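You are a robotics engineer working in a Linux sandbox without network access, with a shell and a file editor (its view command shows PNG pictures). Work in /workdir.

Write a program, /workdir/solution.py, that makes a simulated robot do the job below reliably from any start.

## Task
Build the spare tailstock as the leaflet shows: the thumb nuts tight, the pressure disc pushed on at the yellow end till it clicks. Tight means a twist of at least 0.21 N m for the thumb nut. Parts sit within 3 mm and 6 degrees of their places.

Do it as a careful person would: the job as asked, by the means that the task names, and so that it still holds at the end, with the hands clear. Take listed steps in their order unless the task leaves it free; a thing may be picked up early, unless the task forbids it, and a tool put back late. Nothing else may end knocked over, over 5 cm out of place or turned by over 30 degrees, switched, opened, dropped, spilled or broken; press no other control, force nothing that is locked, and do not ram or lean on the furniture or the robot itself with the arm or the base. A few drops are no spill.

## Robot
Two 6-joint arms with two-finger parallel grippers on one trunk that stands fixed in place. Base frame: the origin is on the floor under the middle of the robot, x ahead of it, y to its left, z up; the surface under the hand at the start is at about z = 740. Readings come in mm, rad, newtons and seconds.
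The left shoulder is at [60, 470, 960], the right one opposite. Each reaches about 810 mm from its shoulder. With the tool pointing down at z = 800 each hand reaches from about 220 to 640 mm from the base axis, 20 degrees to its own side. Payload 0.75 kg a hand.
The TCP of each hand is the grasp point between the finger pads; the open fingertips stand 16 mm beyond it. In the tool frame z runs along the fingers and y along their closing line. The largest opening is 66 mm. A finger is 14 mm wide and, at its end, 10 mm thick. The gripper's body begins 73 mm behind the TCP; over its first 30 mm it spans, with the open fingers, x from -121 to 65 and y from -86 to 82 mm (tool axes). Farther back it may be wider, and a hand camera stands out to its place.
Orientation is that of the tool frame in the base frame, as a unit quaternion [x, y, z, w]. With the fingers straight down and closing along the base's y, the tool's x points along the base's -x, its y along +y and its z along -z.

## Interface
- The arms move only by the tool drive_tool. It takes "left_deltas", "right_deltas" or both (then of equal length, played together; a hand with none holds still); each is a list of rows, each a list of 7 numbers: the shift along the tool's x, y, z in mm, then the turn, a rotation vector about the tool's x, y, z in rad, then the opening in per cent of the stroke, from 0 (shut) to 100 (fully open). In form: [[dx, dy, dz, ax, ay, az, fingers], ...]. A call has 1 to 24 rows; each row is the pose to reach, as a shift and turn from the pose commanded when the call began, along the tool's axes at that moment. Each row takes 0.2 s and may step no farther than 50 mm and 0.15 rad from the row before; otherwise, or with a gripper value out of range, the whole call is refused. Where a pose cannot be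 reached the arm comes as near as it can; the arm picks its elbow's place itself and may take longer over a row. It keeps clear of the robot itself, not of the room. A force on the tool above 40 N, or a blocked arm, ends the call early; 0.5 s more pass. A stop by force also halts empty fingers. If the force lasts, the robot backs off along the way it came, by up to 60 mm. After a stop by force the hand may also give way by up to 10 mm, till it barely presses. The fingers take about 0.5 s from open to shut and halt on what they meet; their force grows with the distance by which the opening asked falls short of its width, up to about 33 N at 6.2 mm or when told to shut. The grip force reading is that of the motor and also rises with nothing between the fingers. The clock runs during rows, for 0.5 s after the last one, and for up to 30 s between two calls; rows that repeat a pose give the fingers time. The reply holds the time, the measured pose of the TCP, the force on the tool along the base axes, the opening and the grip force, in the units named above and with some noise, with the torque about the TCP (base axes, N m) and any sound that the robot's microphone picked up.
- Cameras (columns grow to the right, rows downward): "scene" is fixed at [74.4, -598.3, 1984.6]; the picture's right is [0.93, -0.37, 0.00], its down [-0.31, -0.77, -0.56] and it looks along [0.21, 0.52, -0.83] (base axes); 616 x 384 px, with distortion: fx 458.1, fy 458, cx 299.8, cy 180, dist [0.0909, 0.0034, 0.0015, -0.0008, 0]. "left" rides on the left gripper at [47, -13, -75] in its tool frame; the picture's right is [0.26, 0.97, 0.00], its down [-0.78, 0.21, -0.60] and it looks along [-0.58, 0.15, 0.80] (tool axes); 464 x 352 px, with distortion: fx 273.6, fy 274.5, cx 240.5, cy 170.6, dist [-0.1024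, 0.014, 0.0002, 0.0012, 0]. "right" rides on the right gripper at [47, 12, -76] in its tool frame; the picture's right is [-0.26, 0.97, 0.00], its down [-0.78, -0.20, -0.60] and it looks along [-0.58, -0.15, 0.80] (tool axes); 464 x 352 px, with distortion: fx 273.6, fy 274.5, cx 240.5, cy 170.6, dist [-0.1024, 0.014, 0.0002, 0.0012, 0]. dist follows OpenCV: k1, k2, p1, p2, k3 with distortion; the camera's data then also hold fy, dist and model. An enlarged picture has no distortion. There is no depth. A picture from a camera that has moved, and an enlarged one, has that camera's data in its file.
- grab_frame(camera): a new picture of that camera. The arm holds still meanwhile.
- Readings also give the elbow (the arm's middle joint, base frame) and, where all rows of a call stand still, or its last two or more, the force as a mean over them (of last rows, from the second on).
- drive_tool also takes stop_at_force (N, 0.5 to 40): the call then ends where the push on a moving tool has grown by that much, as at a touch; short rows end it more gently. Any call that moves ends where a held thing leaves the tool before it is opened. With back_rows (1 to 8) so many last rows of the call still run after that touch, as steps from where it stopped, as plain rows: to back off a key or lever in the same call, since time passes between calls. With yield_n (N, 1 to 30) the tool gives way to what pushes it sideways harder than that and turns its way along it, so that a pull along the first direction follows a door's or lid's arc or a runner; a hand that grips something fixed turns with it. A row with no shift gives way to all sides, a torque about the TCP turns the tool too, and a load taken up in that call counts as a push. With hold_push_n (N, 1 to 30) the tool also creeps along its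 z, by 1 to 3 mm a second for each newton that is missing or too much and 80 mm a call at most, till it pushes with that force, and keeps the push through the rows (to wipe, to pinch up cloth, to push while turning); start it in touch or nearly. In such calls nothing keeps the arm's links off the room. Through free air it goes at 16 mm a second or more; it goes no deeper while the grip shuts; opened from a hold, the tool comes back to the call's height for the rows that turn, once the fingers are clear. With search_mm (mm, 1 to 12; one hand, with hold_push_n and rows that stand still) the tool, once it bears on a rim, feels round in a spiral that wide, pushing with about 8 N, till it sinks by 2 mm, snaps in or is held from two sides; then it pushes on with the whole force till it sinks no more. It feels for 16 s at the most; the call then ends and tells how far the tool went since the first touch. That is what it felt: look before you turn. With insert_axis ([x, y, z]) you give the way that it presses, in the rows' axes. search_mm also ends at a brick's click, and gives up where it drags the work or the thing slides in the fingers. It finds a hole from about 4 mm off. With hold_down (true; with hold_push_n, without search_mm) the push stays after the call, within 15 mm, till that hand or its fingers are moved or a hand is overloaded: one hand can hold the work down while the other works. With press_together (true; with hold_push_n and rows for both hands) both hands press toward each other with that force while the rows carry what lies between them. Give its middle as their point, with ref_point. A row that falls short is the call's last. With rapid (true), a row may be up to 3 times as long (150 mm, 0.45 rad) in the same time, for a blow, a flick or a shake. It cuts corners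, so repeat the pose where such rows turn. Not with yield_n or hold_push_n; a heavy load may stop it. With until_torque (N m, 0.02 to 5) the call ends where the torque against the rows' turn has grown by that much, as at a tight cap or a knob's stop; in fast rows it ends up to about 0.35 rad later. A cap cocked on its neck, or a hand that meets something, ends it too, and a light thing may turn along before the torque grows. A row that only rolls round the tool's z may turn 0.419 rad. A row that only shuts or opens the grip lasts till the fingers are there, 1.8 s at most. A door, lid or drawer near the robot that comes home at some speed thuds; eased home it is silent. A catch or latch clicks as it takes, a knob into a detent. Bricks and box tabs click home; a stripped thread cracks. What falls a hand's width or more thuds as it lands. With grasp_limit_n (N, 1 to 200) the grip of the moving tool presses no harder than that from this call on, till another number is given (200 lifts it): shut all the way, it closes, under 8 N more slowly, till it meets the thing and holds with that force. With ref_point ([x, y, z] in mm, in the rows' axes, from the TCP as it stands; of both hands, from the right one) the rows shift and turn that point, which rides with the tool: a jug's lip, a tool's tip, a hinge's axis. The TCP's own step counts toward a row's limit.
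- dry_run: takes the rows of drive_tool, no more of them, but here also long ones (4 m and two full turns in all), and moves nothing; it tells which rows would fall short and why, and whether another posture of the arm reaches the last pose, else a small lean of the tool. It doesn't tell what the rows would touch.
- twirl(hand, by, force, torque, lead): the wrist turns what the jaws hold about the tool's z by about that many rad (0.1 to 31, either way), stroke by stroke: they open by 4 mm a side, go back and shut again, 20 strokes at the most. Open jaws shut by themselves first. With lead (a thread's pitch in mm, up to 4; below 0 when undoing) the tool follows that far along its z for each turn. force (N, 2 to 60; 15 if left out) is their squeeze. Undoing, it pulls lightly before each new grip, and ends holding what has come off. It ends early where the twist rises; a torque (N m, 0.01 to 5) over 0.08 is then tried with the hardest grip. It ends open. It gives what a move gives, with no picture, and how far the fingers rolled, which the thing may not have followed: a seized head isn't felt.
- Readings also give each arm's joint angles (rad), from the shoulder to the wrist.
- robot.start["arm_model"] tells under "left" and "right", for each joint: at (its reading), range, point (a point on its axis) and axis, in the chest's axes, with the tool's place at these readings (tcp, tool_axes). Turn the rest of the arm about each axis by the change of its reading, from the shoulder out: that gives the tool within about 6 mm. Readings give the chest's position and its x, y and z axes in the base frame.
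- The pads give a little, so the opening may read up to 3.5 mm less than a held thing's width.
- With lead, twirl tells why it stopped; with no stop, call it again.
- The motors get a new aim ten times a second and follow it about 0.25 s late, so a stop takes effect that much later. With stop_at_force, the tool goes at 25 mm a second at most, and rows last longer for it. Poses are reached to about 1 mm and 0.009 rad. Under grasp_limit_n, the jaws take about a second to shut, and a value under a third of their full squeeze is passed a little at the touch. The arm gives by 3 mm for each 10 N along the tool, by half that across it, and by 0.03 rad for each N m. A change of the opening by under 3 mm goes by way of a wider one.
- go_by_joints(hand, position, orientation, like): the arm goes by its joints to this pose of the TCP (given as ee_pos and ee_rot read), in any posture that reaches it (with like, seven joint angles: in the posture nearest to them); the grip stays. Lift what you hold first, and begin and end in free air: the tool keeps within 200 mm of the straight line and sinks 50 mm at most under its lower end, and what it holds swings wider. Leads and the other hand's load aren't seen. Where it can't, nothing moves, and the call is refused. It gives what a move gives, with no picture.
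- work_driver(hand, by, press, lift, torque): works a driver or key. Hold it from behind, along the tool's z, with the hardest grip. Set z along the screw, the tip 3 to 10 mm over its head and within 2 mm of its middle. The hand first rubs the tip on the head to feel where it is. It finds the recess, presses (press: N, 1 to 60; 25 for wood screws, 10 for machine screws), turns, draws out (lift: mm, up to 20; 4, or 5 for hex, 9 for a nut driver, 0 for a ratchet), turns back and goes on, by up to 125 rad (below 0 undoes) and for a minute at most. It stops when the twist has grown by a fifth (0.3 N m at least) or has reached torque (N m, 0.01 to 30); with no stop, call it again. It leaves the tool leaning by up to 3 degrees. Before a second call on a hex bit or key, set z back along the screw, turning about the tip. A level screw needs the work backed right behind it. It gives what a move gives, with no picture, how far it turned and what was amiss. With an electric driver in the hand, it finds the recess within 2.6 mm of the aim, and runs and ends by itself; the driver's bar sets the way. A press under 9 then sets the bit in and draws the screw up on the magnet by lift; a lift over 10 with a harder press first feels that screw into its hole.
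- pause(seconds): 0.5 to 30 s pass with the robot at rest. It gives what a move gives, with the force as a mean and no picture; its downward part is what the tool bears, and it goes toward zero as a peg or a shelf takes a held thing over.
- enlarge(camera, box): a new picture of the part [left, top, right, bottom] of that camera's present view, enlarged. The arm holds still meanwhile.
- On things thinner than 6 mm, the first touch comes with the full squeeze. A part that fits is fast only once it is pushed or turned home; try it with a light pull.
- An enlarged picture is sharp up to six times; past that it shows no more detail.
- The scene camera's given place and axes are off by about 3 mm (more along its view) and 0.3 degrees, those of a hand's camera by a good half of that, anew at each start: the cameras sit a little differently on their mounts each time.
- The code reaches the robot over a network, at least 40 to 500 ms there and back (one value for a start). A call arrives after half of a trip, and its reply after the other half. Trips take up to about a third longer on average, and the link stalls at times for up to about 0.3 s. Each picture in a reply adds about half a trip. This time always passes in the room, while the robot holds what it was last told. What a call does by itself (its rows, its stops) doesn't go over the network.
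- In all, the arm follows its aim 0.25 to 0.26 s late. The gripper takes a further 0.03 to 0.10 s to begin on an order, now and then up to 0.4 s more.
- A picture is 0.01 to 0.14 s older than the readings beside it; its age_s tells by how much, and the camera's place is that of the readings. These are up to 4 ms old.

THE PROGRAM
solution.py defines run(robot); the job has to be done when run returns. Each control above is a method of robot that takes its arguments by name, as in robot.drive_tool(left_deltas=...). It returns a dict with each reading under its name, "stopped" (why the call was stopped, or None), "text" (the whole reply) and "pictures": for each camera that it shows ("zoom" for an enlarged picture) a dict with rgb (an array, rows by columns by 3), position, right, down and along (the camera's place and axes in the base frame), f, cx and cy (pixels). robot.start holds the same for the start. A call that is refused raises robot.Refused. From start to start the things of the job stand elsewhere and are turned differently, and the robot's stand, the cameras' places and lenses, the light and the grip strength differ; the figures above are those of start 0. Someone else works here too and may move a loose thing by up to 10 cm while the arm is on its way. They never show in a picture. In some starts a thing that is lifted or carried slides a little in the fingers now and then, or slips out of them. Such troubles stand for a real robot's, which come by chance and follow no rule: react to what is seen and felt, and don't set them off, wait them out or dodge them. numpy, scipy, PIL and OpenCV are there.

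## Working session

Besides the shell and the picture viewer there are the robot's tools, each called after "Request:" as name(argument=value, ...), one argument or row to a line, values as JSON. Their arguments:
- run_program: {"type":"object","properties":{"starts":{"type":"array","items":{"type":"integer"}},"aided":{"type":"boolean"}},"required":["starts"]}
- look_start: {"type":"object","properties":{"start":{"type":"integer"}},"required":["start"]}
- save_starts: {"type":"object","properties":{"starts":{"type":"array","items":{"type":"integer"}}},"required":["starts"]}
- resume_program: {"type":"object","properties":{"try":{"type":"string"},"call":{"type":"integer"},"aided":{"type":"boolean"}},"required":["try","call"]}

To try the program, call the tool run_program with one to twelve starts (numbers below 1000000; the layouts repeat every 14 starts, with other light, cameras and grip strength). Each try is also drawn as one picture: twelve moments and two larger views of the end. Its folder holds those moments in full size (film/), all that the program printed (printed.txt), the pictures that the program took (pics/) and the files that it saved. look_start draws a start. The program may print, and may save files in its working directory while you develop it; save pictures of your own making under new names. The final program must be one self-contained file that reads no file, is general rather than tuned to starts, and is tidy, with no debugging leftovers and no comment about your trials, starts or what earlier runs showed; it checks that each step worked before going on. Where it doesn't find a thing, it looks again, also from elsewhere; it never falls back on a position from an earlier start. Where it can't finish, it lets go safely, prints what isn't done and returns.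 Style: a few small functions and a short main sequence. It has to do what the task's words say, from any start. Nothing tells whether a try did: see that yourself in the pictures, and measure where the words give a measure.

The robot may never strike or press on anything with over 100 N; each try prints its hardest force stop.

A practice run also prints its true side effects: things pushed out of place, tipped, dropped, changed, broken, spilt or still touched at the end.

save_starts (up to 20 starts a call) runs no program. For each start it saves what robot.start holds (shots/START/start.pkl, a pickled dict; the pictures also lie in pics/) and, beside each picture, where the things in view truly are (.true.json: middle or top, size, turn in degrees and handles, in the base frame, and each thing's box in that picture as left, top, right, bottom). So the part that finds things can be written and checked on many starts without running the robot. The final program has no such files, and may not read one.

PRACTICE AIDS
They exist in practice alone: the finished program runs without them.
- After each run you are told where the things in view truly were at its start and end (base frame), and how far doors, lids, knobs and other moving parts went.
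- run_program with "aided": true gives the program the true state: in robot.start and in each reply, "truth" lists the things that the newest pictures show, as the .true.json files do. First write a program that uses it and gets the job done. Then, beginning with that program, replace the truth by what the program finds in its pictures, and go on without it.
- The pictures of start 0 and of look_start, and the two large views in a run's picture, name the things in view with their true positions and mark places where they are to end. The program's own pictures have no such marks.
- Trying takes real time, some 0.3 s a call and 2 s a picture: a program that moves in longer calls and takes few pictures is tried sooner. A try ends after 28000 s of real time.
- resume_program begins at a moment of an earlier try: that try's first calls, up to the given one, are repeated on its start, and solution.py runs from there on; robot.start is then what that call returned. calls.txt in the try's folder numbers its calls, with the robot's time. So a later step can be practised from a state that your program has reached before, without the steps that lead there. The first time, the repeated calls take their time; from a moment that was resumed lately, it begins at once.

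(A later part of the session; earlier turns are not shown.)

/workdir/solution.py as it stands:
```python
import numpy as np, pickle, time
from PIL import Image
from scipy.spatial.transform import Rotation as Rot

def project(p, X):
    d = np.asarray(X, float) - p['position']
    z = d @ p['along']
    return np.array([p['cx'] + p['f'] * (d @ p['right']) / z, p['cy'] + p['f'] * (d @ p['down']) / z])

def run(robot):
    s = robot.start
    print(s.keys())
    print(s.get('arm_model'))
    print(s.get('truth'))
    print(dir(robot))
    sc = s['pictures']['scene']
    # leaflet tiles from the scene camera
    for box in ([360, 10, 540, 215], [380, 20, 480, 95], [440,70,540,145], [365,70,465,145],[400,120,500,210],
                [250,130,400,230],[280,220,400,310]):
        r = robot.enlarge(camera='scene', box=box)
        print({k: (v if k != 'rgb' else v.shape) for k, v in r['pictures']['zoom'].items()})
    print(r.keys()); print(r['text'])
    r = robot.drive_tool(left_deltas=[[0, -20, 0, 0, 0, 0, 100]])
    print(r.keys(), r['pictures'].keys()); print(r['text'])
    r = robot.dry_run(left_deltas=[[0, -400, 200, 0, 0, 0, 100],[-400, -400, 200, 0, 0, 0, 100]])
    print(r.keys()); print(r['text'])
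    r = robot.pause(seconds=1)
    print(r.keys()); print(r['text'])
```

Request:
run_program(
  starts=[4],
  aided=true,
)

```text
start 4: the program ran to its end; ended at 3 s after 10 calls; force stops 0; side effects: none; picture: runs/003_start4/film.png
truly, at the start (base frame, mm): 
truly, at the end (base frame, mm): 
_elbow', 'right_ee_pos', 'right_ee_rot', 'right_wrist_force', 'right_moment', 'right_gripper_width', 'right_finger_force', 'right_joint angles', 'right_elbow', "left joints allow a turn about the tool's z of", 'chest position', 'chest axes', 'truth', 'pictures']) dict_keys([])
clock: 1.4
left_ee_pos: [401.0, 403.6, 1024.3]
left_ee_rot: [0.0, 1.0, 0.001, -0.004]
left_wrist_force: [-6.0, 2.2, -1.8]
left_moment: [0.01, 0.27, 0.01]
left_gripper_width: 65.9
left_finger_force: 0.1
left_joint angles: [0.19, -0.026, 0.0, 1.721, 0.0, 1.456, 0.19]
left_elbow: [109.0, 459.5, 1261.4]
right_ee_pos: [410.0, -558.6, 972.5]
right_ee_rot: [0.0, 1.0, 0.004, -0.019]
right_wrist_force: [2.6, 0.1, 1.3]
right_moment: [-0.04, 0.13, 0.03]
right_gripper_width: 66.2
right_finger_force: 0.0
right_joint angles: [-0.248, 0.072, 0.0, 1.784, 0.0, 1.325, -0.248]
right_elbow: [140.3, -488.9, 1257.1]
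left joints allow a turn about the tool's z of: [3.142, -2.793]
chest position: [0.4, -0.8, 959.3]
chest axes: [[1.0, 0.0, 0.0], [0.0, 1.0, 0.0], [0.0, 0.0, 1.0]]
dict_keys(['stopped', 'text', 'left hand would fall short', 'truth', 'pictures'])
left hand would fall short: row 2 (row 2: joint 2 at its end (1 is at the shoulder); short by 364.0 mm and 0.0 rad; no clear posture reaches the last pose from here)
dict_keys(['stopped', 'text', 'clock', 'left_ee_pos', 'left_ee_rot', 'left_wrist_force', 'left_mean force', 'left_moment', 'left_gripper_width', 'left_finger_force', 'left_joint angles', 'left_elbow', 'right_ee_pos', 'right_ee_rot', 'right_wrist_force', 'right_mean force', 'right_moment', 'right_gripper_width', 'right_finger_force', 'right_joint angles', 'right_elbow', 'chest position', 'chest axes', 'truth', 'pictures'])
clock: 3.0
left_ee_pos: [401.5, 404.1, 1024.4]
left_ee_rot: [0.0, 1.0, 0.001, -0.004]
left_wrist_force: [-5.1, 1.5, -1.6]
left_mean force: [-5.76, 1.83, -1.69]
left_moment: [-0.05, 0.22, -0.02]
left_gripper_width: 65.9
left_finger_force: 0.0
left_joint angles: [0.192, -0.024, 0.0, 1.721, 0.0, 1.456, 0.192]
left_elbow: [109.0, 459.5, 1261.4]
right_ee_pos: [409.9, -558.6, 972.4]
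right_ee_rot: [0.0, 1.0, 0.004, -0.019]
right_wrist_force: [2.1, -0.6, 0.7]
right_mean force: [2.64, -0.43, 1.12]
right_moment: [-0.03, 0.07, -0.01]
right_gripper_width: 66.2
right_finger_force: 0.0
right_joint angles: [-0.248, 0.072, 0.0, 1.784, 0.0, 1.325, -0.248]
right_elbow: [140.3, -488.9, 1257.1]
chest position: [0.4, -0.8, 959.3]
chest axes: [[1.0, 0.0, 0.0], [0.0, 1.0, 0.0], [0.0, 0.0, 1.0]]
```

```bash
cd /workdir; ls -R runs | head -60; head -c 6000 runs/003_start4/printed.txt; cat runs/003_start4/calls.txt
```

```text
runs:
001_start0
003_start4

runs/001_start0:
pics

runs/001_start0/pics:
000_left.json
000_left.png
000_right.json
000_right.png
000_scene.json
000_scene.png

runs/003_start4:
calls.txt
film
film.png
pics
printed.txt
solution.py

runs/003_start4/film:
00_0s.png
01_0s.png
02_0s.png
03_0s.png
04_0s.png
05_0s.png
06_3s.png
07_3s.png
08_3s.png
09_3s.png
10_3s.png
11_3s.png

runs/003_start4/pics:
000_left.json
000_left.png
000_right.json
000_right.png
000_scene.json
000_scene.png
001_zoom.json
001_zoom.png
002_zoom.json
002_zoom.png
003_zoom.json
003_zoom.png
004_zoom.json
004_zoom.png
005_zoom.json
005_zoom.png
006_zoom.json
006_zoom.png
007_zoom.json
007_zoom.png
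dict_keys(['stopped', 'text', 'clock', 'left_ee_pos', 'left_ee_rot', 'left_wrist_force', 'left_moment', 'left_gripper_width', 'left_finger_force', 'left_joint angles', 'left_elbow', 'right_ee_pos', 'right_ee_rot', 'right_wrist_force', 'right_moment', 'right_gripper_width', 'right_finger_force', 'right_joint angles', 'right_elbow', 'chest position', 'chest axes', 'truth', 'pictures', 'arm_model'])
{'left': {'at': [0.13753, -0.02566, 0.0, 1.72194, 0.00105, 1.45595, 0.13561], 'range': [[-3.05433, 3.05433], [-1.81514, 1.22173], [0.0, 0.0], [0.03491, 3.10669], [-3.05433, 3.05433], [-1.8326, 2.19911], [-3.05433, 3.05433]], 'point': [[60.0, 470.0, -48.0], [60.0, 470.0, 0.0], [60.0, 470.0, 0.0], [111.3, 462.9, 301.4], [307.9, 435.7, 276.4], [406.2, 422.1, 263.9], [405.1, 422.1, 159.2]], 'axis': [[0.0, 0.0, -1.0], [0.1371, 0.9906, 0.0], [0.0, 0.0, 0.0], [0.1371, 0.9906, 0.0], [-0.9828, 0.136, 0.1251], [0.137, 0.9906, -0.001], [0.0106, -0.0004, 0.9999]], 'slides': [False, False, False, False, False, False, False], 'tcp': [404.1, 422.2, 64.2], 'tool_axes': [[-1.0, 0.0011, 0.0098], [0.0011, 1.0, 0.0004], [-0.0098, 0.0004, -1.0]]}, 'right': {'at': [-0.24766, 0.07138, 0.0, 1.78268, -0.00227, 1.32558, -0.24853], 'range': [[-3.05433, 3.05433], [-1.81514, 1.22173], [0.0, 0.0], [0.03491, 3.10669], [-3.05433, 3.05433], [-1.8326, 2.19911], [-3.05433, 3.05433]], 'point': [[60.0, -470.0, -48.1], [60.0, -470.0, 0.0], [60.0, -470.0, 0.0], [138.3, -489.8, 295.0], [324.5, -536.9, 239.1], [417.6, -560.4, 211.1], [413.7, -559.7, 106.5]], 'axis': [[0.0, 0.0, 1.0], [0.2452, 0.9695, 0.0], [0.0, 0.0, 0.0], [0.2452, 0.9695, 0.0], [0.9308, -0.2354, -0.2795], [0.2446, 0.9696, -0.0022], [-0.0375, 0.0072, -0.9993]], 'slides': [False, False, False, False, False, False, False], 'tcp': [410.2, -559.0, 11.5], 'tool_axes':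 [[-0.9993, -0.0008, 0.0367], [-0.0005, 1.0, 0.0072], [-0.0367, 0.0072, -0.9993]]}}
[]
['Refused', '__class__', '__delattr__', '__dict__', '__dir__', '__doc__', '__eq__', '__firstlineno__', '__format__', '__ge__', '__getattr__', '__getattribute__', '__getstate__', '__gt__', '__hash__', '__init__', '__init_subclass__', '__le__', '__lt__', '__module__', '__ne__', '__new__', '__reduce__', '__reduce_ex__', '__repr__', '__setattr__', '__sizeof__', '__static_attributes__', '__str__', '__subclasshook__', '__weakref__', '_answer', '_n', 'start']
{'position': array([ -11.2, -539.2, 1763.8]), 'right': array([ 0.8742, -0.4856,  0.    ]), 'down': array([-0.3708, -0.6675, -0.6457]), 'along': array([ 0.3136,  0.5645, -0.7636]), 'f': 956.3, 'cx': 28.5, 'cy': 318.7, 'age_s': 0.045, 'rgb': (385, 616, 3)}
{'position': array([ -11.2, -539.2, 1763.8]), 'right': array([ 0.8742, -0.4856,  0.    ]), 'down': array([-0.3708, -0.6675, -0.6457]), 'along': array([ 0.3136,  0.5645, -0.7636]), 'f': 2612.0, 'cx': -357.6, 'cy': 819.6, 'age_s': 0.035, 'rgb': (385, 616, 3)}
{'position': array([ -11.2, -539.2, 1763.8]), 'right': array([ 0.8742, -0.4856,  0.    ]), 'down': array([-0.3708, -0.6675, -0.6457]), 'along': array([ 0.3136,  0.5645, -0.7636]), 'f': 2612.0, 'cx': -660.5, 'cy': 563.4, 'age_s': 0.026, 'rgb': (385, 616, 3)}
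{'position': array([ -11.2, -539.2, 1763.8]), 'right': array([ 0.8742, -0.4856,  0.    ]), 'down': array([-0.3708, -0.6675, -0.6457]), 'along': array([ 0.3136,  0.5645, -0.7636]), 'f': 2603.2, 'cx': -281.1, 'cy': 564.2, 'age_s': 0.039, 'rgb': (385, 616, 3)}
{'position': array([ -11.2, -539.2, 1763.8]), 'right': array([ 0.8742, -0.4856,  0.    ]), 'down': array([-0.3708, -0.6675, -0.6457]), 'along': array([ 0.3136,  0.5645, -0.7636]), 'f': 2169.3, 'cx': -330.7, 'cy': 256.6, 'age_s': 0.03, 'rgb': (385, 616, 3)}
{'position': array([ -11.2, -539.2, 1763.8]), 'right': array([ 0.8742, -0.4856,  0.    ]), 'down': array([-0.3708, -0.6675, -0.6457]), 'along': array([ 0.3136,  0.5645, -0.7636]), 'f': 1947.4, 'cx': 211.2, 'cy': 192.6, 'age_s': 0.053, 'rgb': (385, 616, 3)}
{'position': array([ -11.2, -539.2, 1763.8]), 'right': array([ 0.8742, -0.4856,  0.    ]), 'down': array([-0.3708, -0.6675, -0.6457]), 'along': array([ 0.3136,  0.5645, -0.7636]), 'f': 2179.6, 'cx': 135.2, 'cy': -172.0, 'age_s': 0.034, 'rgb': (385, 616, 3)}
dict_keys(['stopped', 'text', '4.31 times; it has an f, cx and cy of its own', 'truth', 'pictures'])
4.31 times; it has an f, cx and cy of its own
dict_keys(['stopped', 'text', 'clock', 'left_ee_pos', 'left_ee_rot', 'left_wrist_force', 'left_moment', 'left_gripper_width', 'left_finger_force', 'left_joint angles', 'left_elbow', 'right_ee_pos', 'right_ee_rot', 'right_wrist_force', 'right_moment', 'right_gripper_width', 'right_finger_force', 'right_joint angles', 'right_elbow', "left joints allow a turn about the tool's z of", 'chest position', 'chest axes', 'truth', 'pictures']) dict_keys([])
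clock: 1.4
left_ee_pos: [401.0, 403.6, 1024.3]
left_ee_rot: [0.0, 1.0, 0.001, -0.004]
left_wrist_force: [-6.0, 2.2, -1.8]
left_moment: [0.01, 0.27, 0.01]
left_gripper_width: 65.9
left_finger_force: 0.1
left_joint angles: [0.19, -0.026, 0.0, 1.721, 0.0, 1.456, 0.19]
left_elbow: [109.0, 459.5, 1261.4]
right_ee_pos: [410.0, -558.6, 972.5]
right_ee_rot: [0.0, 1.0, 0.004, -0.019]
right_wrist_force: [2.6, 0.1, 1.3]
right_moment: [-0.04, 0.13, 0.03]
right_gripper_width: 66.2
right_finger_force: 0.0
right_joint angles: [-0.248, 0.072, 0.0, 1.784, 0.0, 1.325, -0.248]
right_elbow: [140.3, -488.9, 1257.1]
left joints allow a turn about the tool's z of: [3.142, -2.793]
chest position: [0.4, -0.8, 959.3]
chest axes: [[1.0, 0.0, 0.0], [0.0, 1.0, 0.0], [0.0, 0.0, 1.0]]
dict_keys(['stopped', 'text', 'left hand would fall short', 'truth', 'pictures'])
left hand would fall short: row 2 (row 2: joint 2 at its end (1 is at the shoulder); short by 364.0 mm and 0.0 rad; no clear posture reaches the last pose from here)
dict_keys(['stopped', 'text', 'clock', 'left_ee_pos', 'left_ee_rot', 'left_wrist_force', 'left_mean force', 'left_moment', 'left_gripper_width', 'left_finger_force', 'left_joint angles', 'left_elbow', 'right_ee_pos', 'right_ee_rot',1 0.1 s enlarge
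2 0.2 s enlarge
3 0.2 s enlarge
4 0.3 s enlarge
5 0.4 s enlarge
6 0.5 s enlarge
7 0.6 s enlarge
8 1.4 s drive_tool
9 1.4 s dry_run
10 3.0 s pause
```

View /workdir/runs/003_start4/film.png

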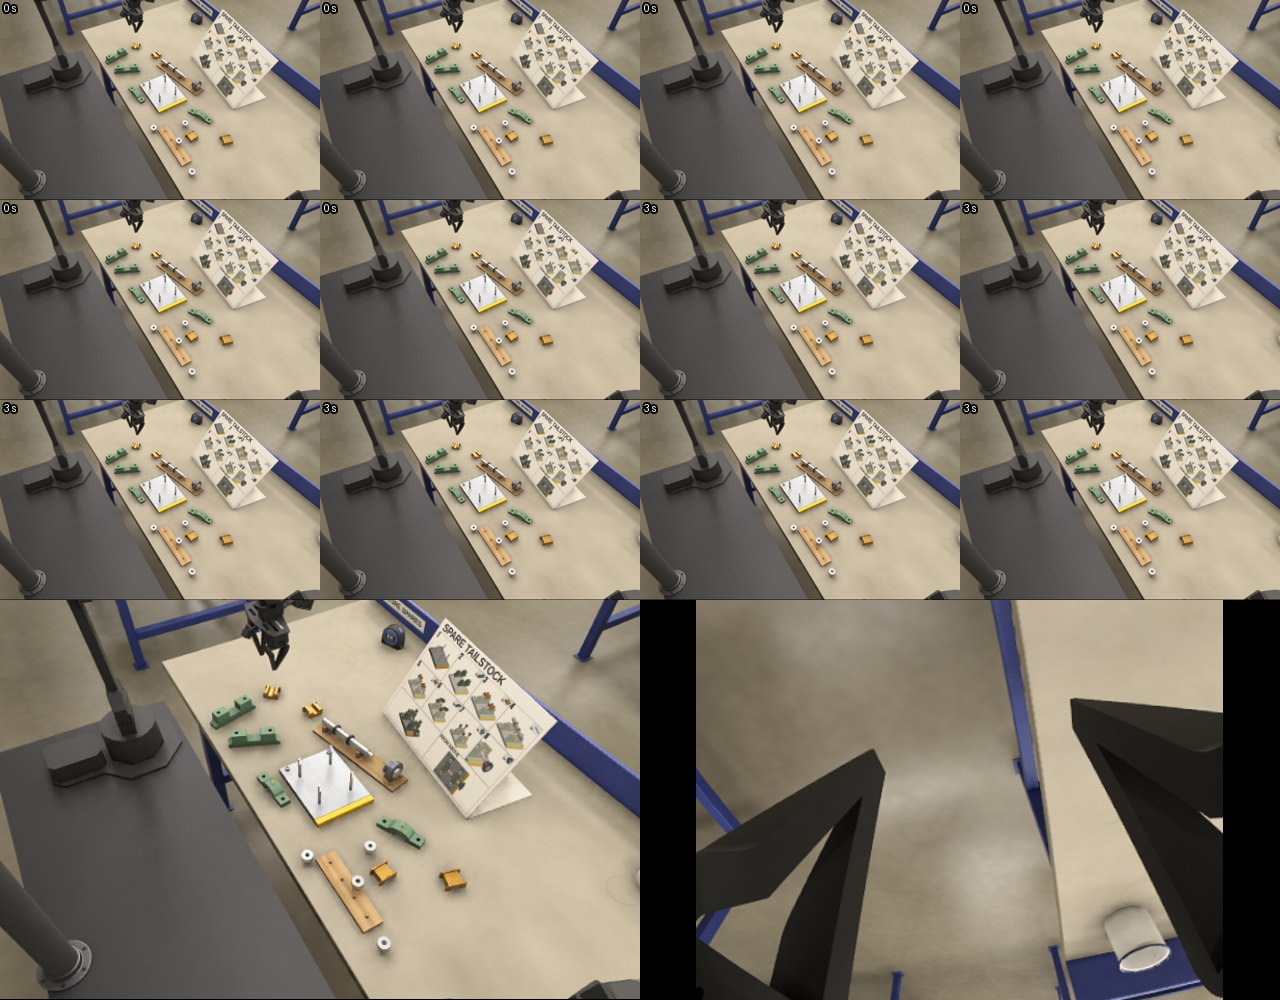

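```bash
cd /workdir; cat > sheet.py <<'EOF'
import sys
from PIL import Image, ImageDraw
def sheet(files, out, cols=2, scale=1.0, labels=None):
    ims=[Image.open(f).convert('RGB') for f in files]
    w=int(max(i.width for i in ims)*scale); h=int(max(i.height for i in ims)*scale)
    rows=(len(ims)+cols-1)//cols
    W=Image.new('RGB',(w*cols,h*rows))
    for k,im in enumerate(ims):
        if scale!=1: im=im.resize((int(im.width*scale),int(im.height*scale)),Image.LANCZOS)
        ImageDraw.Draw(im).text((4,4),labels[k] if labels else files[k].split('/')[-1],fill=(255,255,0))
        W.paste(im,((k%cols)*w,(k//cols)*h))
    W.save(out)
if __name__=='__main__':
    sheet(sys.argv[4:],sys.argv[1],int(sys.argv[2]),float(sys.argv[3]))
EOF
python3 sheet.py tmp/a.png 2 1 runs/003_start4/pics/00[2-7]_zoom.png
```

```text
(no output)
```

View /workdir/tmp/a.png

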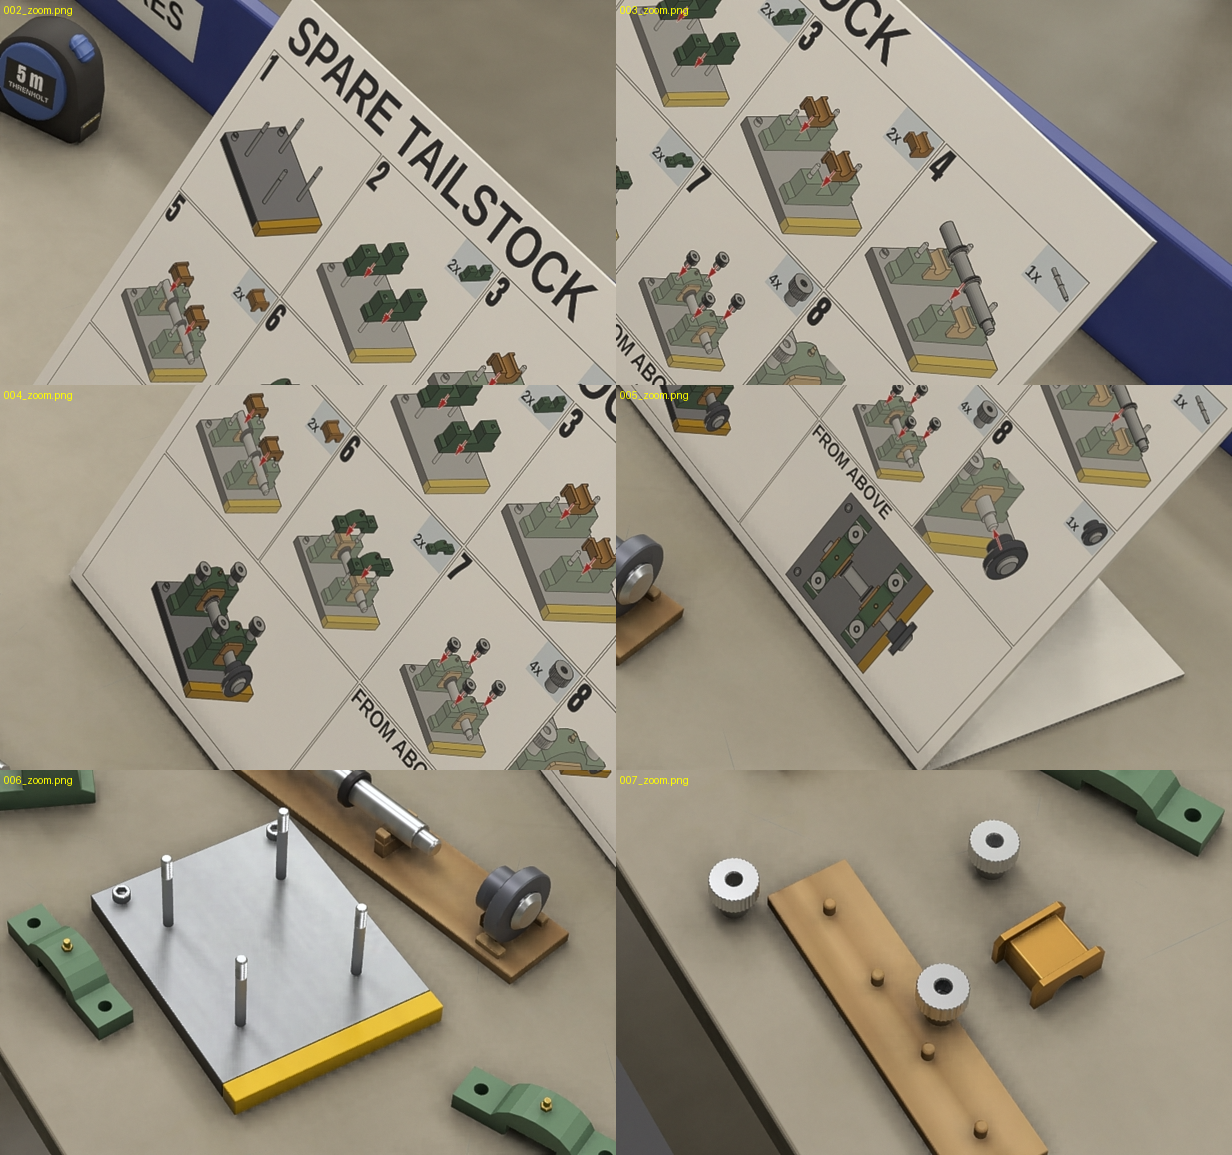

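```bash
cd /workdir; cat > explib.py <<'EOF'
import numpy as np, pickle, time
from scipy.spatial.transform import Rotation as Rot

DOWN = np.diag([-1.0, 1.0, -1.0])
def Rz(a): return Rot.from_rotvec([0, 0, a]).as_matrix()
def Ry(a): return Rot.from_rotvec([0, a, 0]).as_matrix()
def Rx(a): return Rot.from_rotvec([a, 0, 0]).as_matrix()
LOG = []
STATE = {}
def note(r):
    for k, v in r.items():
        if k not in ('pictures',): STATE[k] = v
    return r

class Arm:
    def __init__(s, robot, side):
        s.robot, s.side = robot, side
        note(robot.start)
        s.p, s.R = s.read()
        s.g = 100
    def read(s):
        return np.array(STATE[s.side + '_ee_pos']), Rot.from_quat(STATE[s.side + '_ee_rot']).as_matrix()
    def rows(s, rows, **kw):
        return note(s.robot.drive_tool(**{s.side + '_deltas': [list(map(float, r)) for r in rows]}, **kw))
    def move(s, p=None, R=None, g=None, step=40, rstep=0.14, **kw):
        p = s.p if p is None else np.array(p, float); R = s.R if R is None else R
        if g is not None: s.g = g
        while True:
            d = s.R.T @ (p - s.p); w = Rot.from_matrix(s.R.T @ R).as_rotvec()
            n = max(1, int(np.ceil(max(np.linalg.norm(d) / step, np.linalg.norm(w) / rstep))))
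            m = min(n, 24)
            r = s.rows([[*(d * k / n), *(w * k / n), s.g] for k in range(1, m + 1)], **kw)
            if r['stopped']:
                print('STOP', r['stopped']); s.p, s.R = s.read(); return r
            s.p = s.p + s.R @ d * m / n; s.R = s.R @ Rot.from_rotvec(w * m / n).as_matrix()
            if m == n: return r

def shot(robot, cam, tag='', box=None):
    r = robot.grab_frame(camera=cam) if box is None else robot.enlarge(camera=cam, box=[int(round(b)) for b in box])
    p = dict(list(r['pictures'].values())[0])
    p['cam'] = cam; p['tag'] = tag; p['state'] = {k: v for k, v in STATE.items() if k not in ('text', 'arm_model')}
    p['truth'] = r.get('truth'); p['box'] = box
    LOG.append(p)
    return p
def project(p, X):
    d = np.asarray(X, float) - p['position']
    z = d @ p['along']; x = (d @ p['right']) / z; y = (d @ p['down']) / z
    if 'dist' in p:
        r2 = x * x + y * y; k = 1 + p['dist'][0] * r2 + p['dist'][1] * r2 * r2; x, y = x * k, y * k
    return np.array([p['cx'] + p['f'] * x, p['cy'] + p['f'] * y])
def save(name='log.pkl'):
    pickle.dump(LOG, open(name, 'wb'))
EOF
cat > exp.py <<'EOF'
def run(robot):
    L, R = Arm(robot, 'left'), Arm(robot, 'right')
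    truth = robot.start['truth']
    L.move([300, 650, 1050], DOWN); R.move([300, -650, 1050], DOWN)
    sc = shot(robot, 'scene', 'parked')
    for t in truth:
        if t['name'] in ('nut board',): continue
        u, v = project(sc, t['centre'])
        shot(robot, 'scene', t['name'], [u - 51, v - 32, u + 51, v + 32])
    u, v = project(sc, [450, 150, 770]); shot(robot, 'scene', 'plate', [u - 60, v - 38, u + 60, v + 38])
    def view(A, c, tag, yaw=0, h=110, pitch=0):
        Rt = Rz(yaw) @ DOWN @ Ry(pitch)
        cam = np.array([47, -13 if A.side == 'left' else 13, -75.]); al = np.array([-.58, .15 if A.side == 'left' else -.15, .8])
        # aim a ray that is 15 degrees steeper than the optical axis
        ray = np.array([-.35, al[1], .93])
        rw = Rt @ ray
        tcp = np.array(c) - rw * (h + 75) / 0.93 - Rt @ cam
        A.move([A.p[0], A.p[1], max(A.p[2], 900)]); A.move([tcp[0], tcp[1], max(tcp[2], 900)], Rt); r = A.move(tcp, Rt)
        print(tag, np.round(tcp), r[A.side + '_ee_pos'], r[A.side + '_ee_rot'], r[A.side + '_wrist_force'])
        p = shot(robot, A.side, tag)
        u, v = project(p, c)
        w = min(230, 273 * 95 / np.linalg.norm(np.array(c) - p['position']))
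        if 'nut' in tag or 'half' in tag or 'disc' in tag: w *= 0.6
        shot(robot, A.side, tag, [u - w, v - w * .76, u + w, v + w * .76])
    view(L, [520, 502, 750], 'half', 0); view(L, [415, 509, 761], 'block', 0)
    view(L, [415, 509, 761], 'block', 1.2); view(L, [452, 393, 750], 'half', 0)
    view(L, [601, 240, 773], 'spindle', 0)
    view(L, [450, 170, 770], 'plate', 0, 160); view(L, [450, 170, 770], 'plate', -1.2, 160)
    L.move([300, 650, 1050], DOWN)
    view(R, [540, -206, 759], 'cap', 0); view(R, [540, -206, 759], 'cap', -0.9); view(R, [432, -196, 750], 'half', 0)
    view(R, [428, -101, 753], 'nut', 0); view(R, [362, -327, 753], 'nut', 0)
    view(R, [589, 79, 777], 'disc', 0); view(R, [589, 79, 777], 'disc', 1.0)
    save()
EOF
cat explib.py exp.py > solution.py
```

```text
(no output)
```

Request:
run_program(
  starts=[3],
  aided=true,
)

```text
start 3: the program crashed; ended at 51 s after 60 calls; force stops 0; side effects: none; picture: runs/004_start3/film.png
truly, at the start (base frame, mm): bearing half middle [520.0, 502.0, 750.0], turned -89.0 degrees; bearing half middle [432.0, -196.0, 750.0], turned -113.0 degrees; bearing block middle [341.0, 340.0, 761.0], turned 132.0 degrees; bearing cap middle [540.0, -206.0, 759.0], turned -150.0 degrees; bearing half middle [452.0, 393.0, 750.0], turned -50.0 degrees; bearing half middle [629.0, -196.0, 750.0], turned -85.0 degrees; bearing block middle [415.0, 509.0, 761.0], turned 168.0 degrees; bearing cap middle [550.0, -45.0, 759.0], turned 66.0 degrees; steel spindle middle [601.0, 240.0, 773.0], turned 176.0 degrees; thumb nut middle [428.0, -101.0, 753.0], turned 127.0 degrees; thumb nut middle [324.0, -181.0, 762.0], turned -85.0 degrees; thumb nut middle [320.0, -239.0, 762.0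], turned -15.0 degrees; thumb nut middle [362.0, -327.0, 753.0], turned 148.0 degrees; pressure disc middle [589.0, 79.0, 777.0], turned 178.0 degrees; nut board middle [333.0, -180.0, 748.0], turned -91.0 degrees; spindle rest middle [597.0, 196.0, 755.0], turned -94.0 degrees
truly, at the end (base frame, mm): bearing half middle [520.0, 502.0, 750.0], turned -89.0 degrees; bearing half middle [432.0, -196.0, 750.0], turned -113.0 degrees; bearing block middle [341.0, 340.0, 761.0], turned 132.0 degrees; bearing cap middle [540.0, -206.0, 759.0], turned -150.0 degrees; bearing half middle [452.0, 393.0, 750.0], turned -50.0 degrees; bearing half middle [629.0, -196.0, 750.0], turned -85.0 degrees; bearing block middle [415.0, 509.0, 761.0], turned 168.0 degrees; bearing cap middle [550.0, -45.0, 759.0], turned 66.0 degrees; steel spindle middle [601.0, 240.0, 773.0], turned 176.0 degrees; thumb nut middle [428.0, -101.0, 753.0], turned 127.0 degrees; thumb nut middle [324.0, -181.0, 762.0], turned -85.0 degrees; thumb nut middle [320.0, -239.0, 762.0], turned -15.0 degrees; thumb nut middle [362.0, -327.0, 753.0], turned 148.0 degrees; pressure disc middle [589.0, 79.0, 777.0], turned 178.0 degrees; nut board middle [333.0, -180.0, 748.0], turned -91.0 degrees; spindle rest middle [597.0, 196.0, 755.0], turned -94.0 degrees
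half [497. 485. 860.] [496.8, 482.1, 864.7] [-0.001, 1.0, -0.005, 0.003] [2.0, 0.5, 4.8]
block [392. 492. 871.] [393.8, 489.9, 875.6] [-0.001, 1.0, -0.005, 0.004] [1.0, -0.5, 5.6]
block [422. 482. 871.] [424.5, 480.6, 876.3] [-0.566, 0.825, -0.007, 0.002] [1.3, -0.9, 4.9]
half [429. 376. 860.] [430.6, 374.3, 867.5] [-0.003, 1.0, -0.005, 0.005] [0.8, -0.7, 5.9]
spindle [578. 223. 883.] [578.8, 224.1, 891.1] [-0.001, 1.0, -0.006, 0.003] [2.4, 0.3, 4.9]
plate [409. 145. 930.] [408.6, 145.7, 917.9] [-0.001, 1.0, 0.01, -0.01] [13.9, -12.6, -0.3]
plate [412. 200. 930.] [411.0, 196.4, 920.1] [0.564, 0.826, 0.002, -0.013] [12.2, -9.8, -1.8]
cap [ 517. -189.  869.] [520.0, -188.4, 877.1] [0.0, 1.0, 0.008, 0.002] [4.7, 2.9, 5.2]
Traceback (most recent call last):
  File "solution.py", line 82, in run
    view(R, [540, -206, 759], 'cap', 0); view(R, [540, -206, 759], 'cap', -0.9); view(R, [432, -196, 750], 'half', 0)
    ~~~~^^^^^^^^^^^^^^^^^^^^^^^^^^^^^^^
  File "solution.py", line 76, in view
    shot(robot, A.side, tag, [u - w, v - w * .76, u + w, v + w * .76])
    ~~~~^^^^^^^^^^^^^^^^^^^^^^^^^^^^^^^^^^^^^^^^^^^^^^^^^^^^^^^^^^^^^^
  File "solution.py", line 39, in shot
    r = robot.grab_frame(camera=cam) if box is None else robot.enlarge(camera=cam, box=[int(round(b)) for b in box])
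                                                         ~~~~~~~~~~~~~^^^^^^^^^^^^^^^^^^^^^^^^^^^^^^^^^^^^^^^^^^^^^^
Refused: -3 is not a number from 0 to 352
```

```bash
cd /workdir; ls runs/004_start3/pics/*.png | tr '\n' ' '; python3 sheet.py tmp/a.png 3 0.9 $(ls runs/004_start3/pics/*.png | sed -n '21,32p')
```

```text
runs/004_start3/pics/000_left.png runs/004_start3/pics/000_right.png runs/004_start3/pics/000_scene.png runs/004_start3/pics/004_scene.png runs/004_start3/pics/005_zoom.png runs/004_start3/pics/006_zoom.png runs/004_start3/pics/007_zoom.png runs/004_start3/pics/008_zoom.png runs/004_start3/pics/009_zoom.png runs/004_start3/pics/010_zoom.png runs/004_start3/pics/011_zoom.png runs/004_start3/pics/012_zoom.png runs/004_start3/pics/013_zoom.png runs/004_start3/pics/014_zoom.png runs/004_start3/pics/015_zoom.png runs/004_start3/pics/016_zoom.png runs/004_start3/pics/017_zoom.png runs/004_start3/pics/018_zoom.png runs/004_start3/pics/019_zoom.png runs/004_start3/pics/020_zoom.png runs/004_start3/pics/025_left.png runs/004_start3/pics/026_zoom.png runs/004_start3/pics/031_left.png runs/004_start3/pics/032_zoom.png runs/004_start3/pics/037_left.png runs/004_start3/pics/038_zoom.png runs/004_start3/pics/042_left.png runs/004_start3/pics/043_zoom.png runs/004_start3/pics/048_left.png runs/004_start3/pics/049_zoom.png runs/004_start3/pics/054_left.png runs/004_start3/pics/055_zoom.png runs/004_start3/pics/060_left.png runs/004_start3/pics/061_zoom.png runs/004_start3/pics/067_right.png 
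```

View /workdir/tmp/a.png

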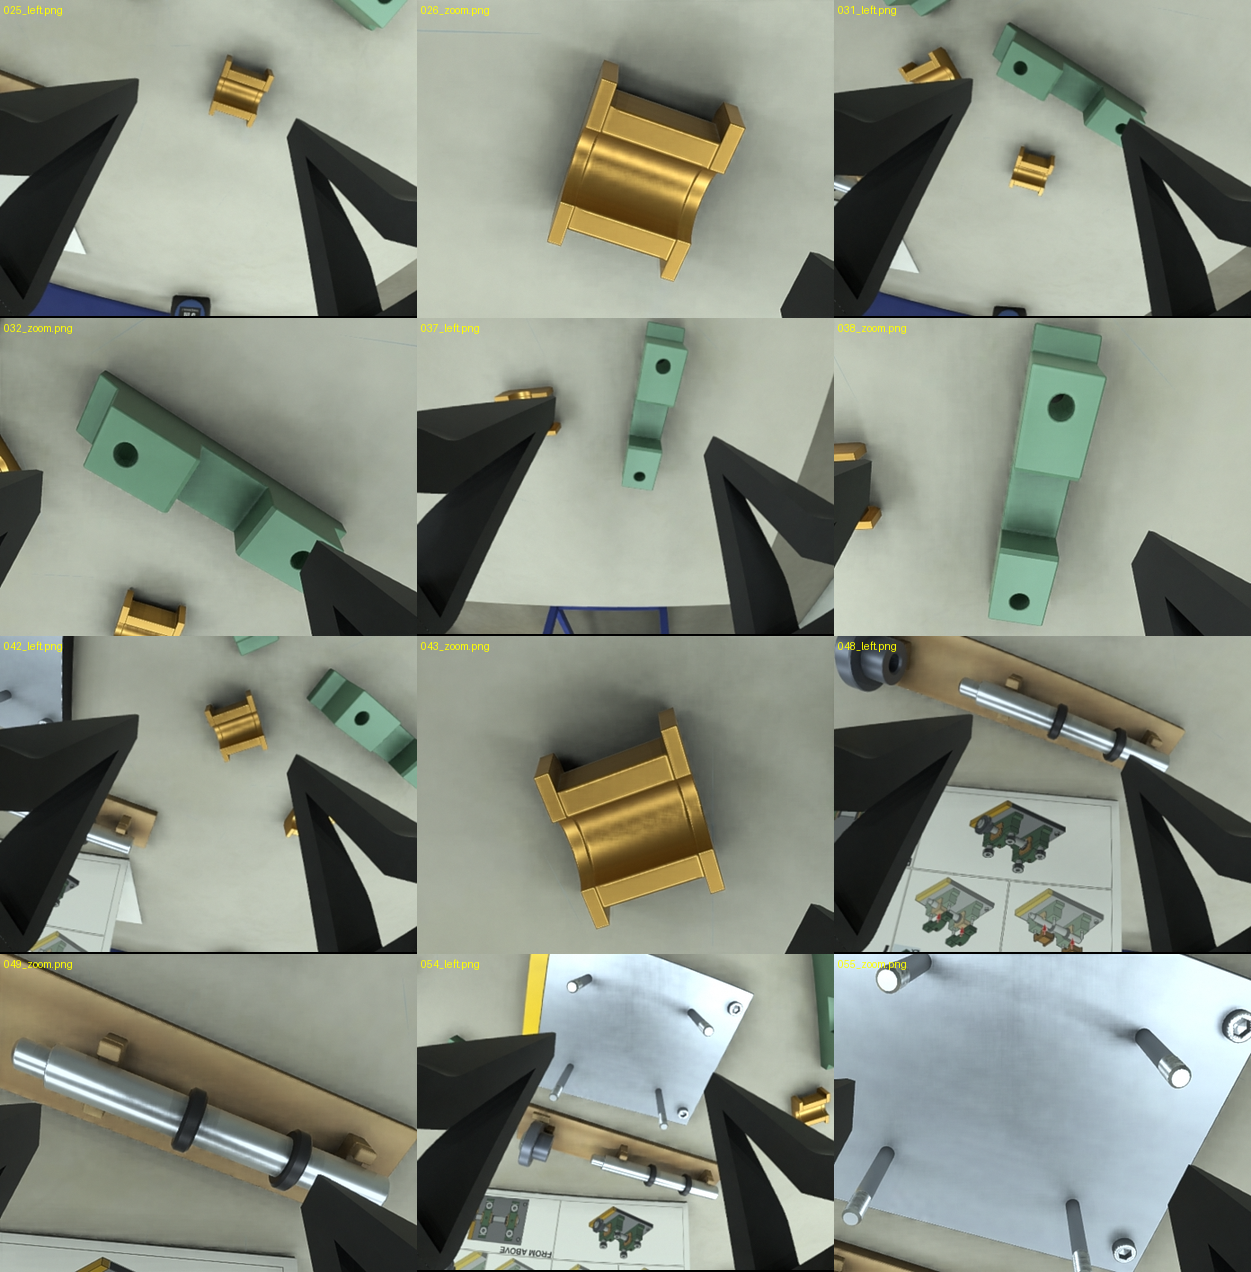

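```bash
cd /workdir; python3 sheet.py tmp/a.png 3 0.75 $(ls runs/004_start3/pics/*.png | sed -n '4,20p')
```

```text
(no output)
```

View /workdir/tmp/a.png

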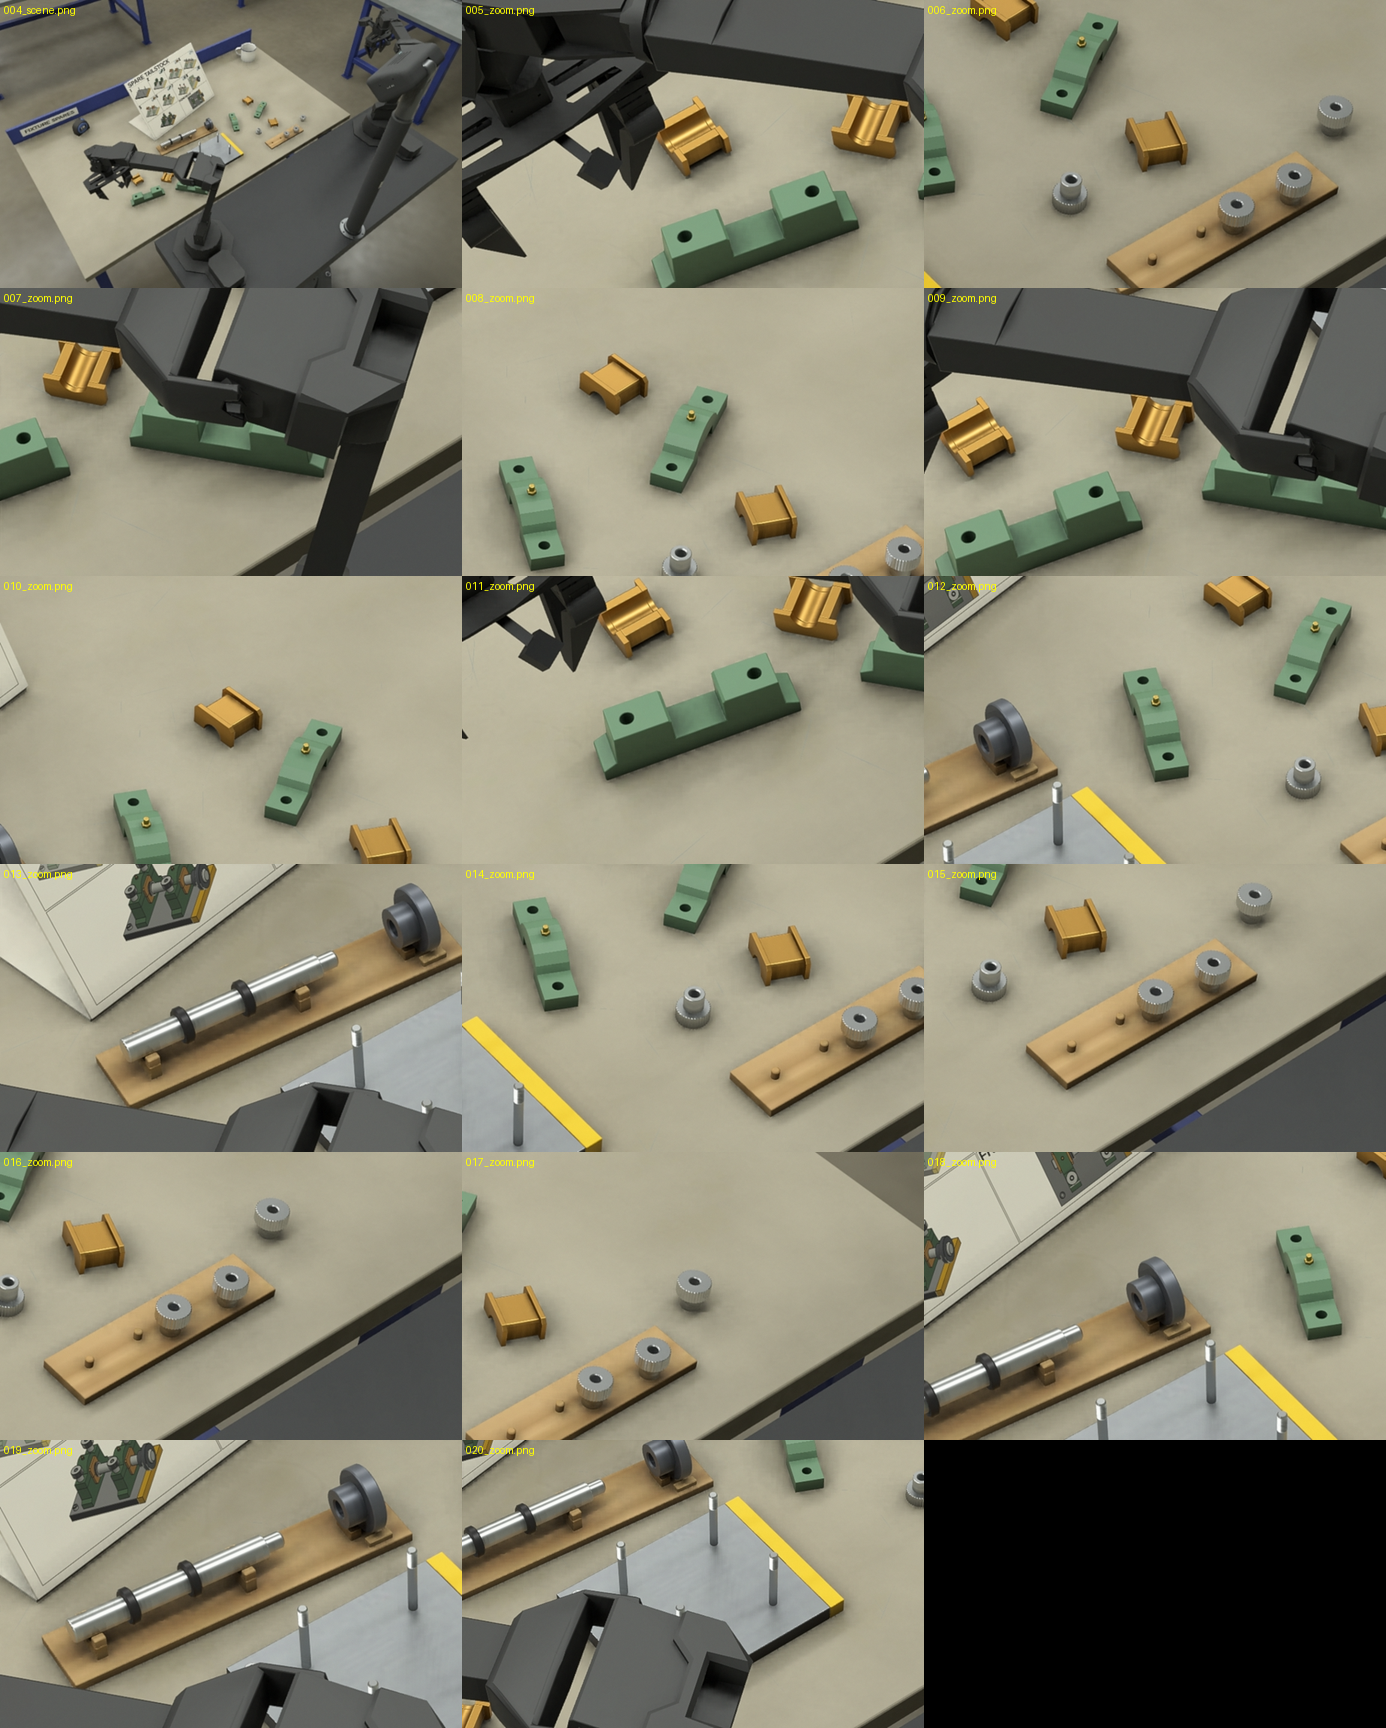

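```bash
cd /workdir; cat >> explib.py <<'EOF'
def zoom_at(robot, cam, p, c, size, tag):
    H, W = p['rgb'].shape[:2]
    u, v = project(p, c)
    w = np.clip(p['f'] * size / 2 / ((np.array(c) - p['position']) @ p['along']), W / 12, W / 2)
    h = w * H / W
    u = np.clip(u, w, W - w); v = np.clip(v, h, H - h)
    return shot(robot, cam, tag, [max(0, u - w), max(0, v - h), min(W, u + w), min(H, v + h)])
def view(robot, A, c, tag, yaw=0, dist=190, pitch=0, size=150, ray=-0.35, safe=900, full=True):
    Rt = Rz(yaw) @ DOWN @ Ry(pitch)
    sg = 1 if A.side == 'left' else -1
    cam = np.array([47, -13 * sg, -75.])
    ray = np.array([ray, -ray * .26 * sg, np.sqrt(1 - ray * ray)])
    tcp = np.array(c) - Rt @ ray * dist - Rt @ cam
    if A.p[2] < safe: A.move([A.p[0], A.p[1], safe])
    A.move([tcp[0], tcp[1], max(tcp[2], safe)], Rt); r = A.move(tcp, Rt)
    print(tag, np.round(tcp), r[A.side + '_ee_pos'], r[A.side + '_ee_rot'], r[A.side + '_wrist_force'])
    p = shot(robot, A.side, tag)
    if size: zoom_at(robot, A.side, p, c, size, tag)
    return p
EOF
cat > exp.py <<'EOF'
def run(robot):
    L, R = Arm(robot, 'left'), Arm(robot, 'right')
    try:
        R.move([300, -650, 1050], DOWN)
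        V = lambda *a, **k: view(robot, *a, **k)
        for g in (0, 25, 50, 100):
            L.move(g=g); R.move(g=g); note(robot.pause(seconds=0.5)); shot(robot, 'left', 'fingers'); shot(robot, 'right', 'fingers')
        for yaw, pitch in ((0, 0), (1.5, -0.4), (-0.3, -0.6), (0.7, -0.3)):
            V(L, [520, 502, 750], 'half', yaw, 170, pitch, 90)
        for yaw, pitch in ((-0.2, 0), (1.35, -0.2), (-0.2, -0.6), (0.6, -0.3)):
            V(L, [415, 509, 761], 'block', yaw, 200, pitch, 190)
        V(L, [601, 240, 773], 'spindle', 0, 200, 0.25, 240); V(L, [601, 240, 773], 'spindle', 0, 200, -0.4, 240)
        V(L, [601, 240, 773], 'spindle', -0.9, 200, 0, 240)
        for yaw, pitch, d in ((0, 0, 260), (0, .25, 300), (-1.2, 0, 260), (1.0, 0, 260), (0, -0.3, 260), (-0.6, 0, 330), (-1.8, 0.1, 260)):
            V(L, [450, 160, 770], 'plate', yaw, d, pitch, 0, ray=-0.25)
        # leaflet
        L.move([480, 180, 980], DOWN @ Ry(-0.5)); p = shot(robot, 'left', 'leaflet')
        for box in ([130, 60, 290, 181], [200, 60, 360, 181], [150, 150, 310, 271], [160, 0, 320, 121]):
            shot(robot, 'left', 'leaflet', box)
        L.move([300, 650, 1050], DOWN)
        for yaw, pitch in ((0.5, 0), (-0.9, 0), (0.5, -0.6), (-0.2, -0.3)):
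            V(R, [540, -206, 759], 'cap', yaw, 190, pitch, 170)
        for yaw, pitch in ((0, 0), (1.15, -0.4), (-0.4, -0.6)):
            V(R, [432, -196, 750], 'upper', yaw, 170, pitch, 90)
        V(R, [428, -101, 753], 'nutup', 0, 170, 0, 70); V(R, [428, -101, 753], 'nutup', 0.5, 170, -0.6, 70)
        V(R, [362, -327, 753], 'nut', 0, 170, 0, 70); V(R, [400, -327, 753], 'nut', 0.3, 170, -0.6, 120)
        V(R, [589, 79, 777], 'disc', 0, 190, 0.2, 120); V(R, [589, 79, 777], 'disc', 1.2, 190, 0, 120); V(R, [589, 79, 777], 'disc', 0, 190, -0.4, 120)
        for yaw, pitch, d in ((0, 0, 260), (0, .25, 300), (1.2, 0, 260), (0.6, 0, 330), (0.8, -0.3, 260), (1.9, 0, 260)):
            V(R, [450, 160, 770], 'plate', yaw, d, pitch, 0, ray=-0.25)
        R.move([300, -650, 1050], DOWN)
    finally:
        save()
EOF
cat explib.py exp.py > solution.py
```

```text
(no output)
```

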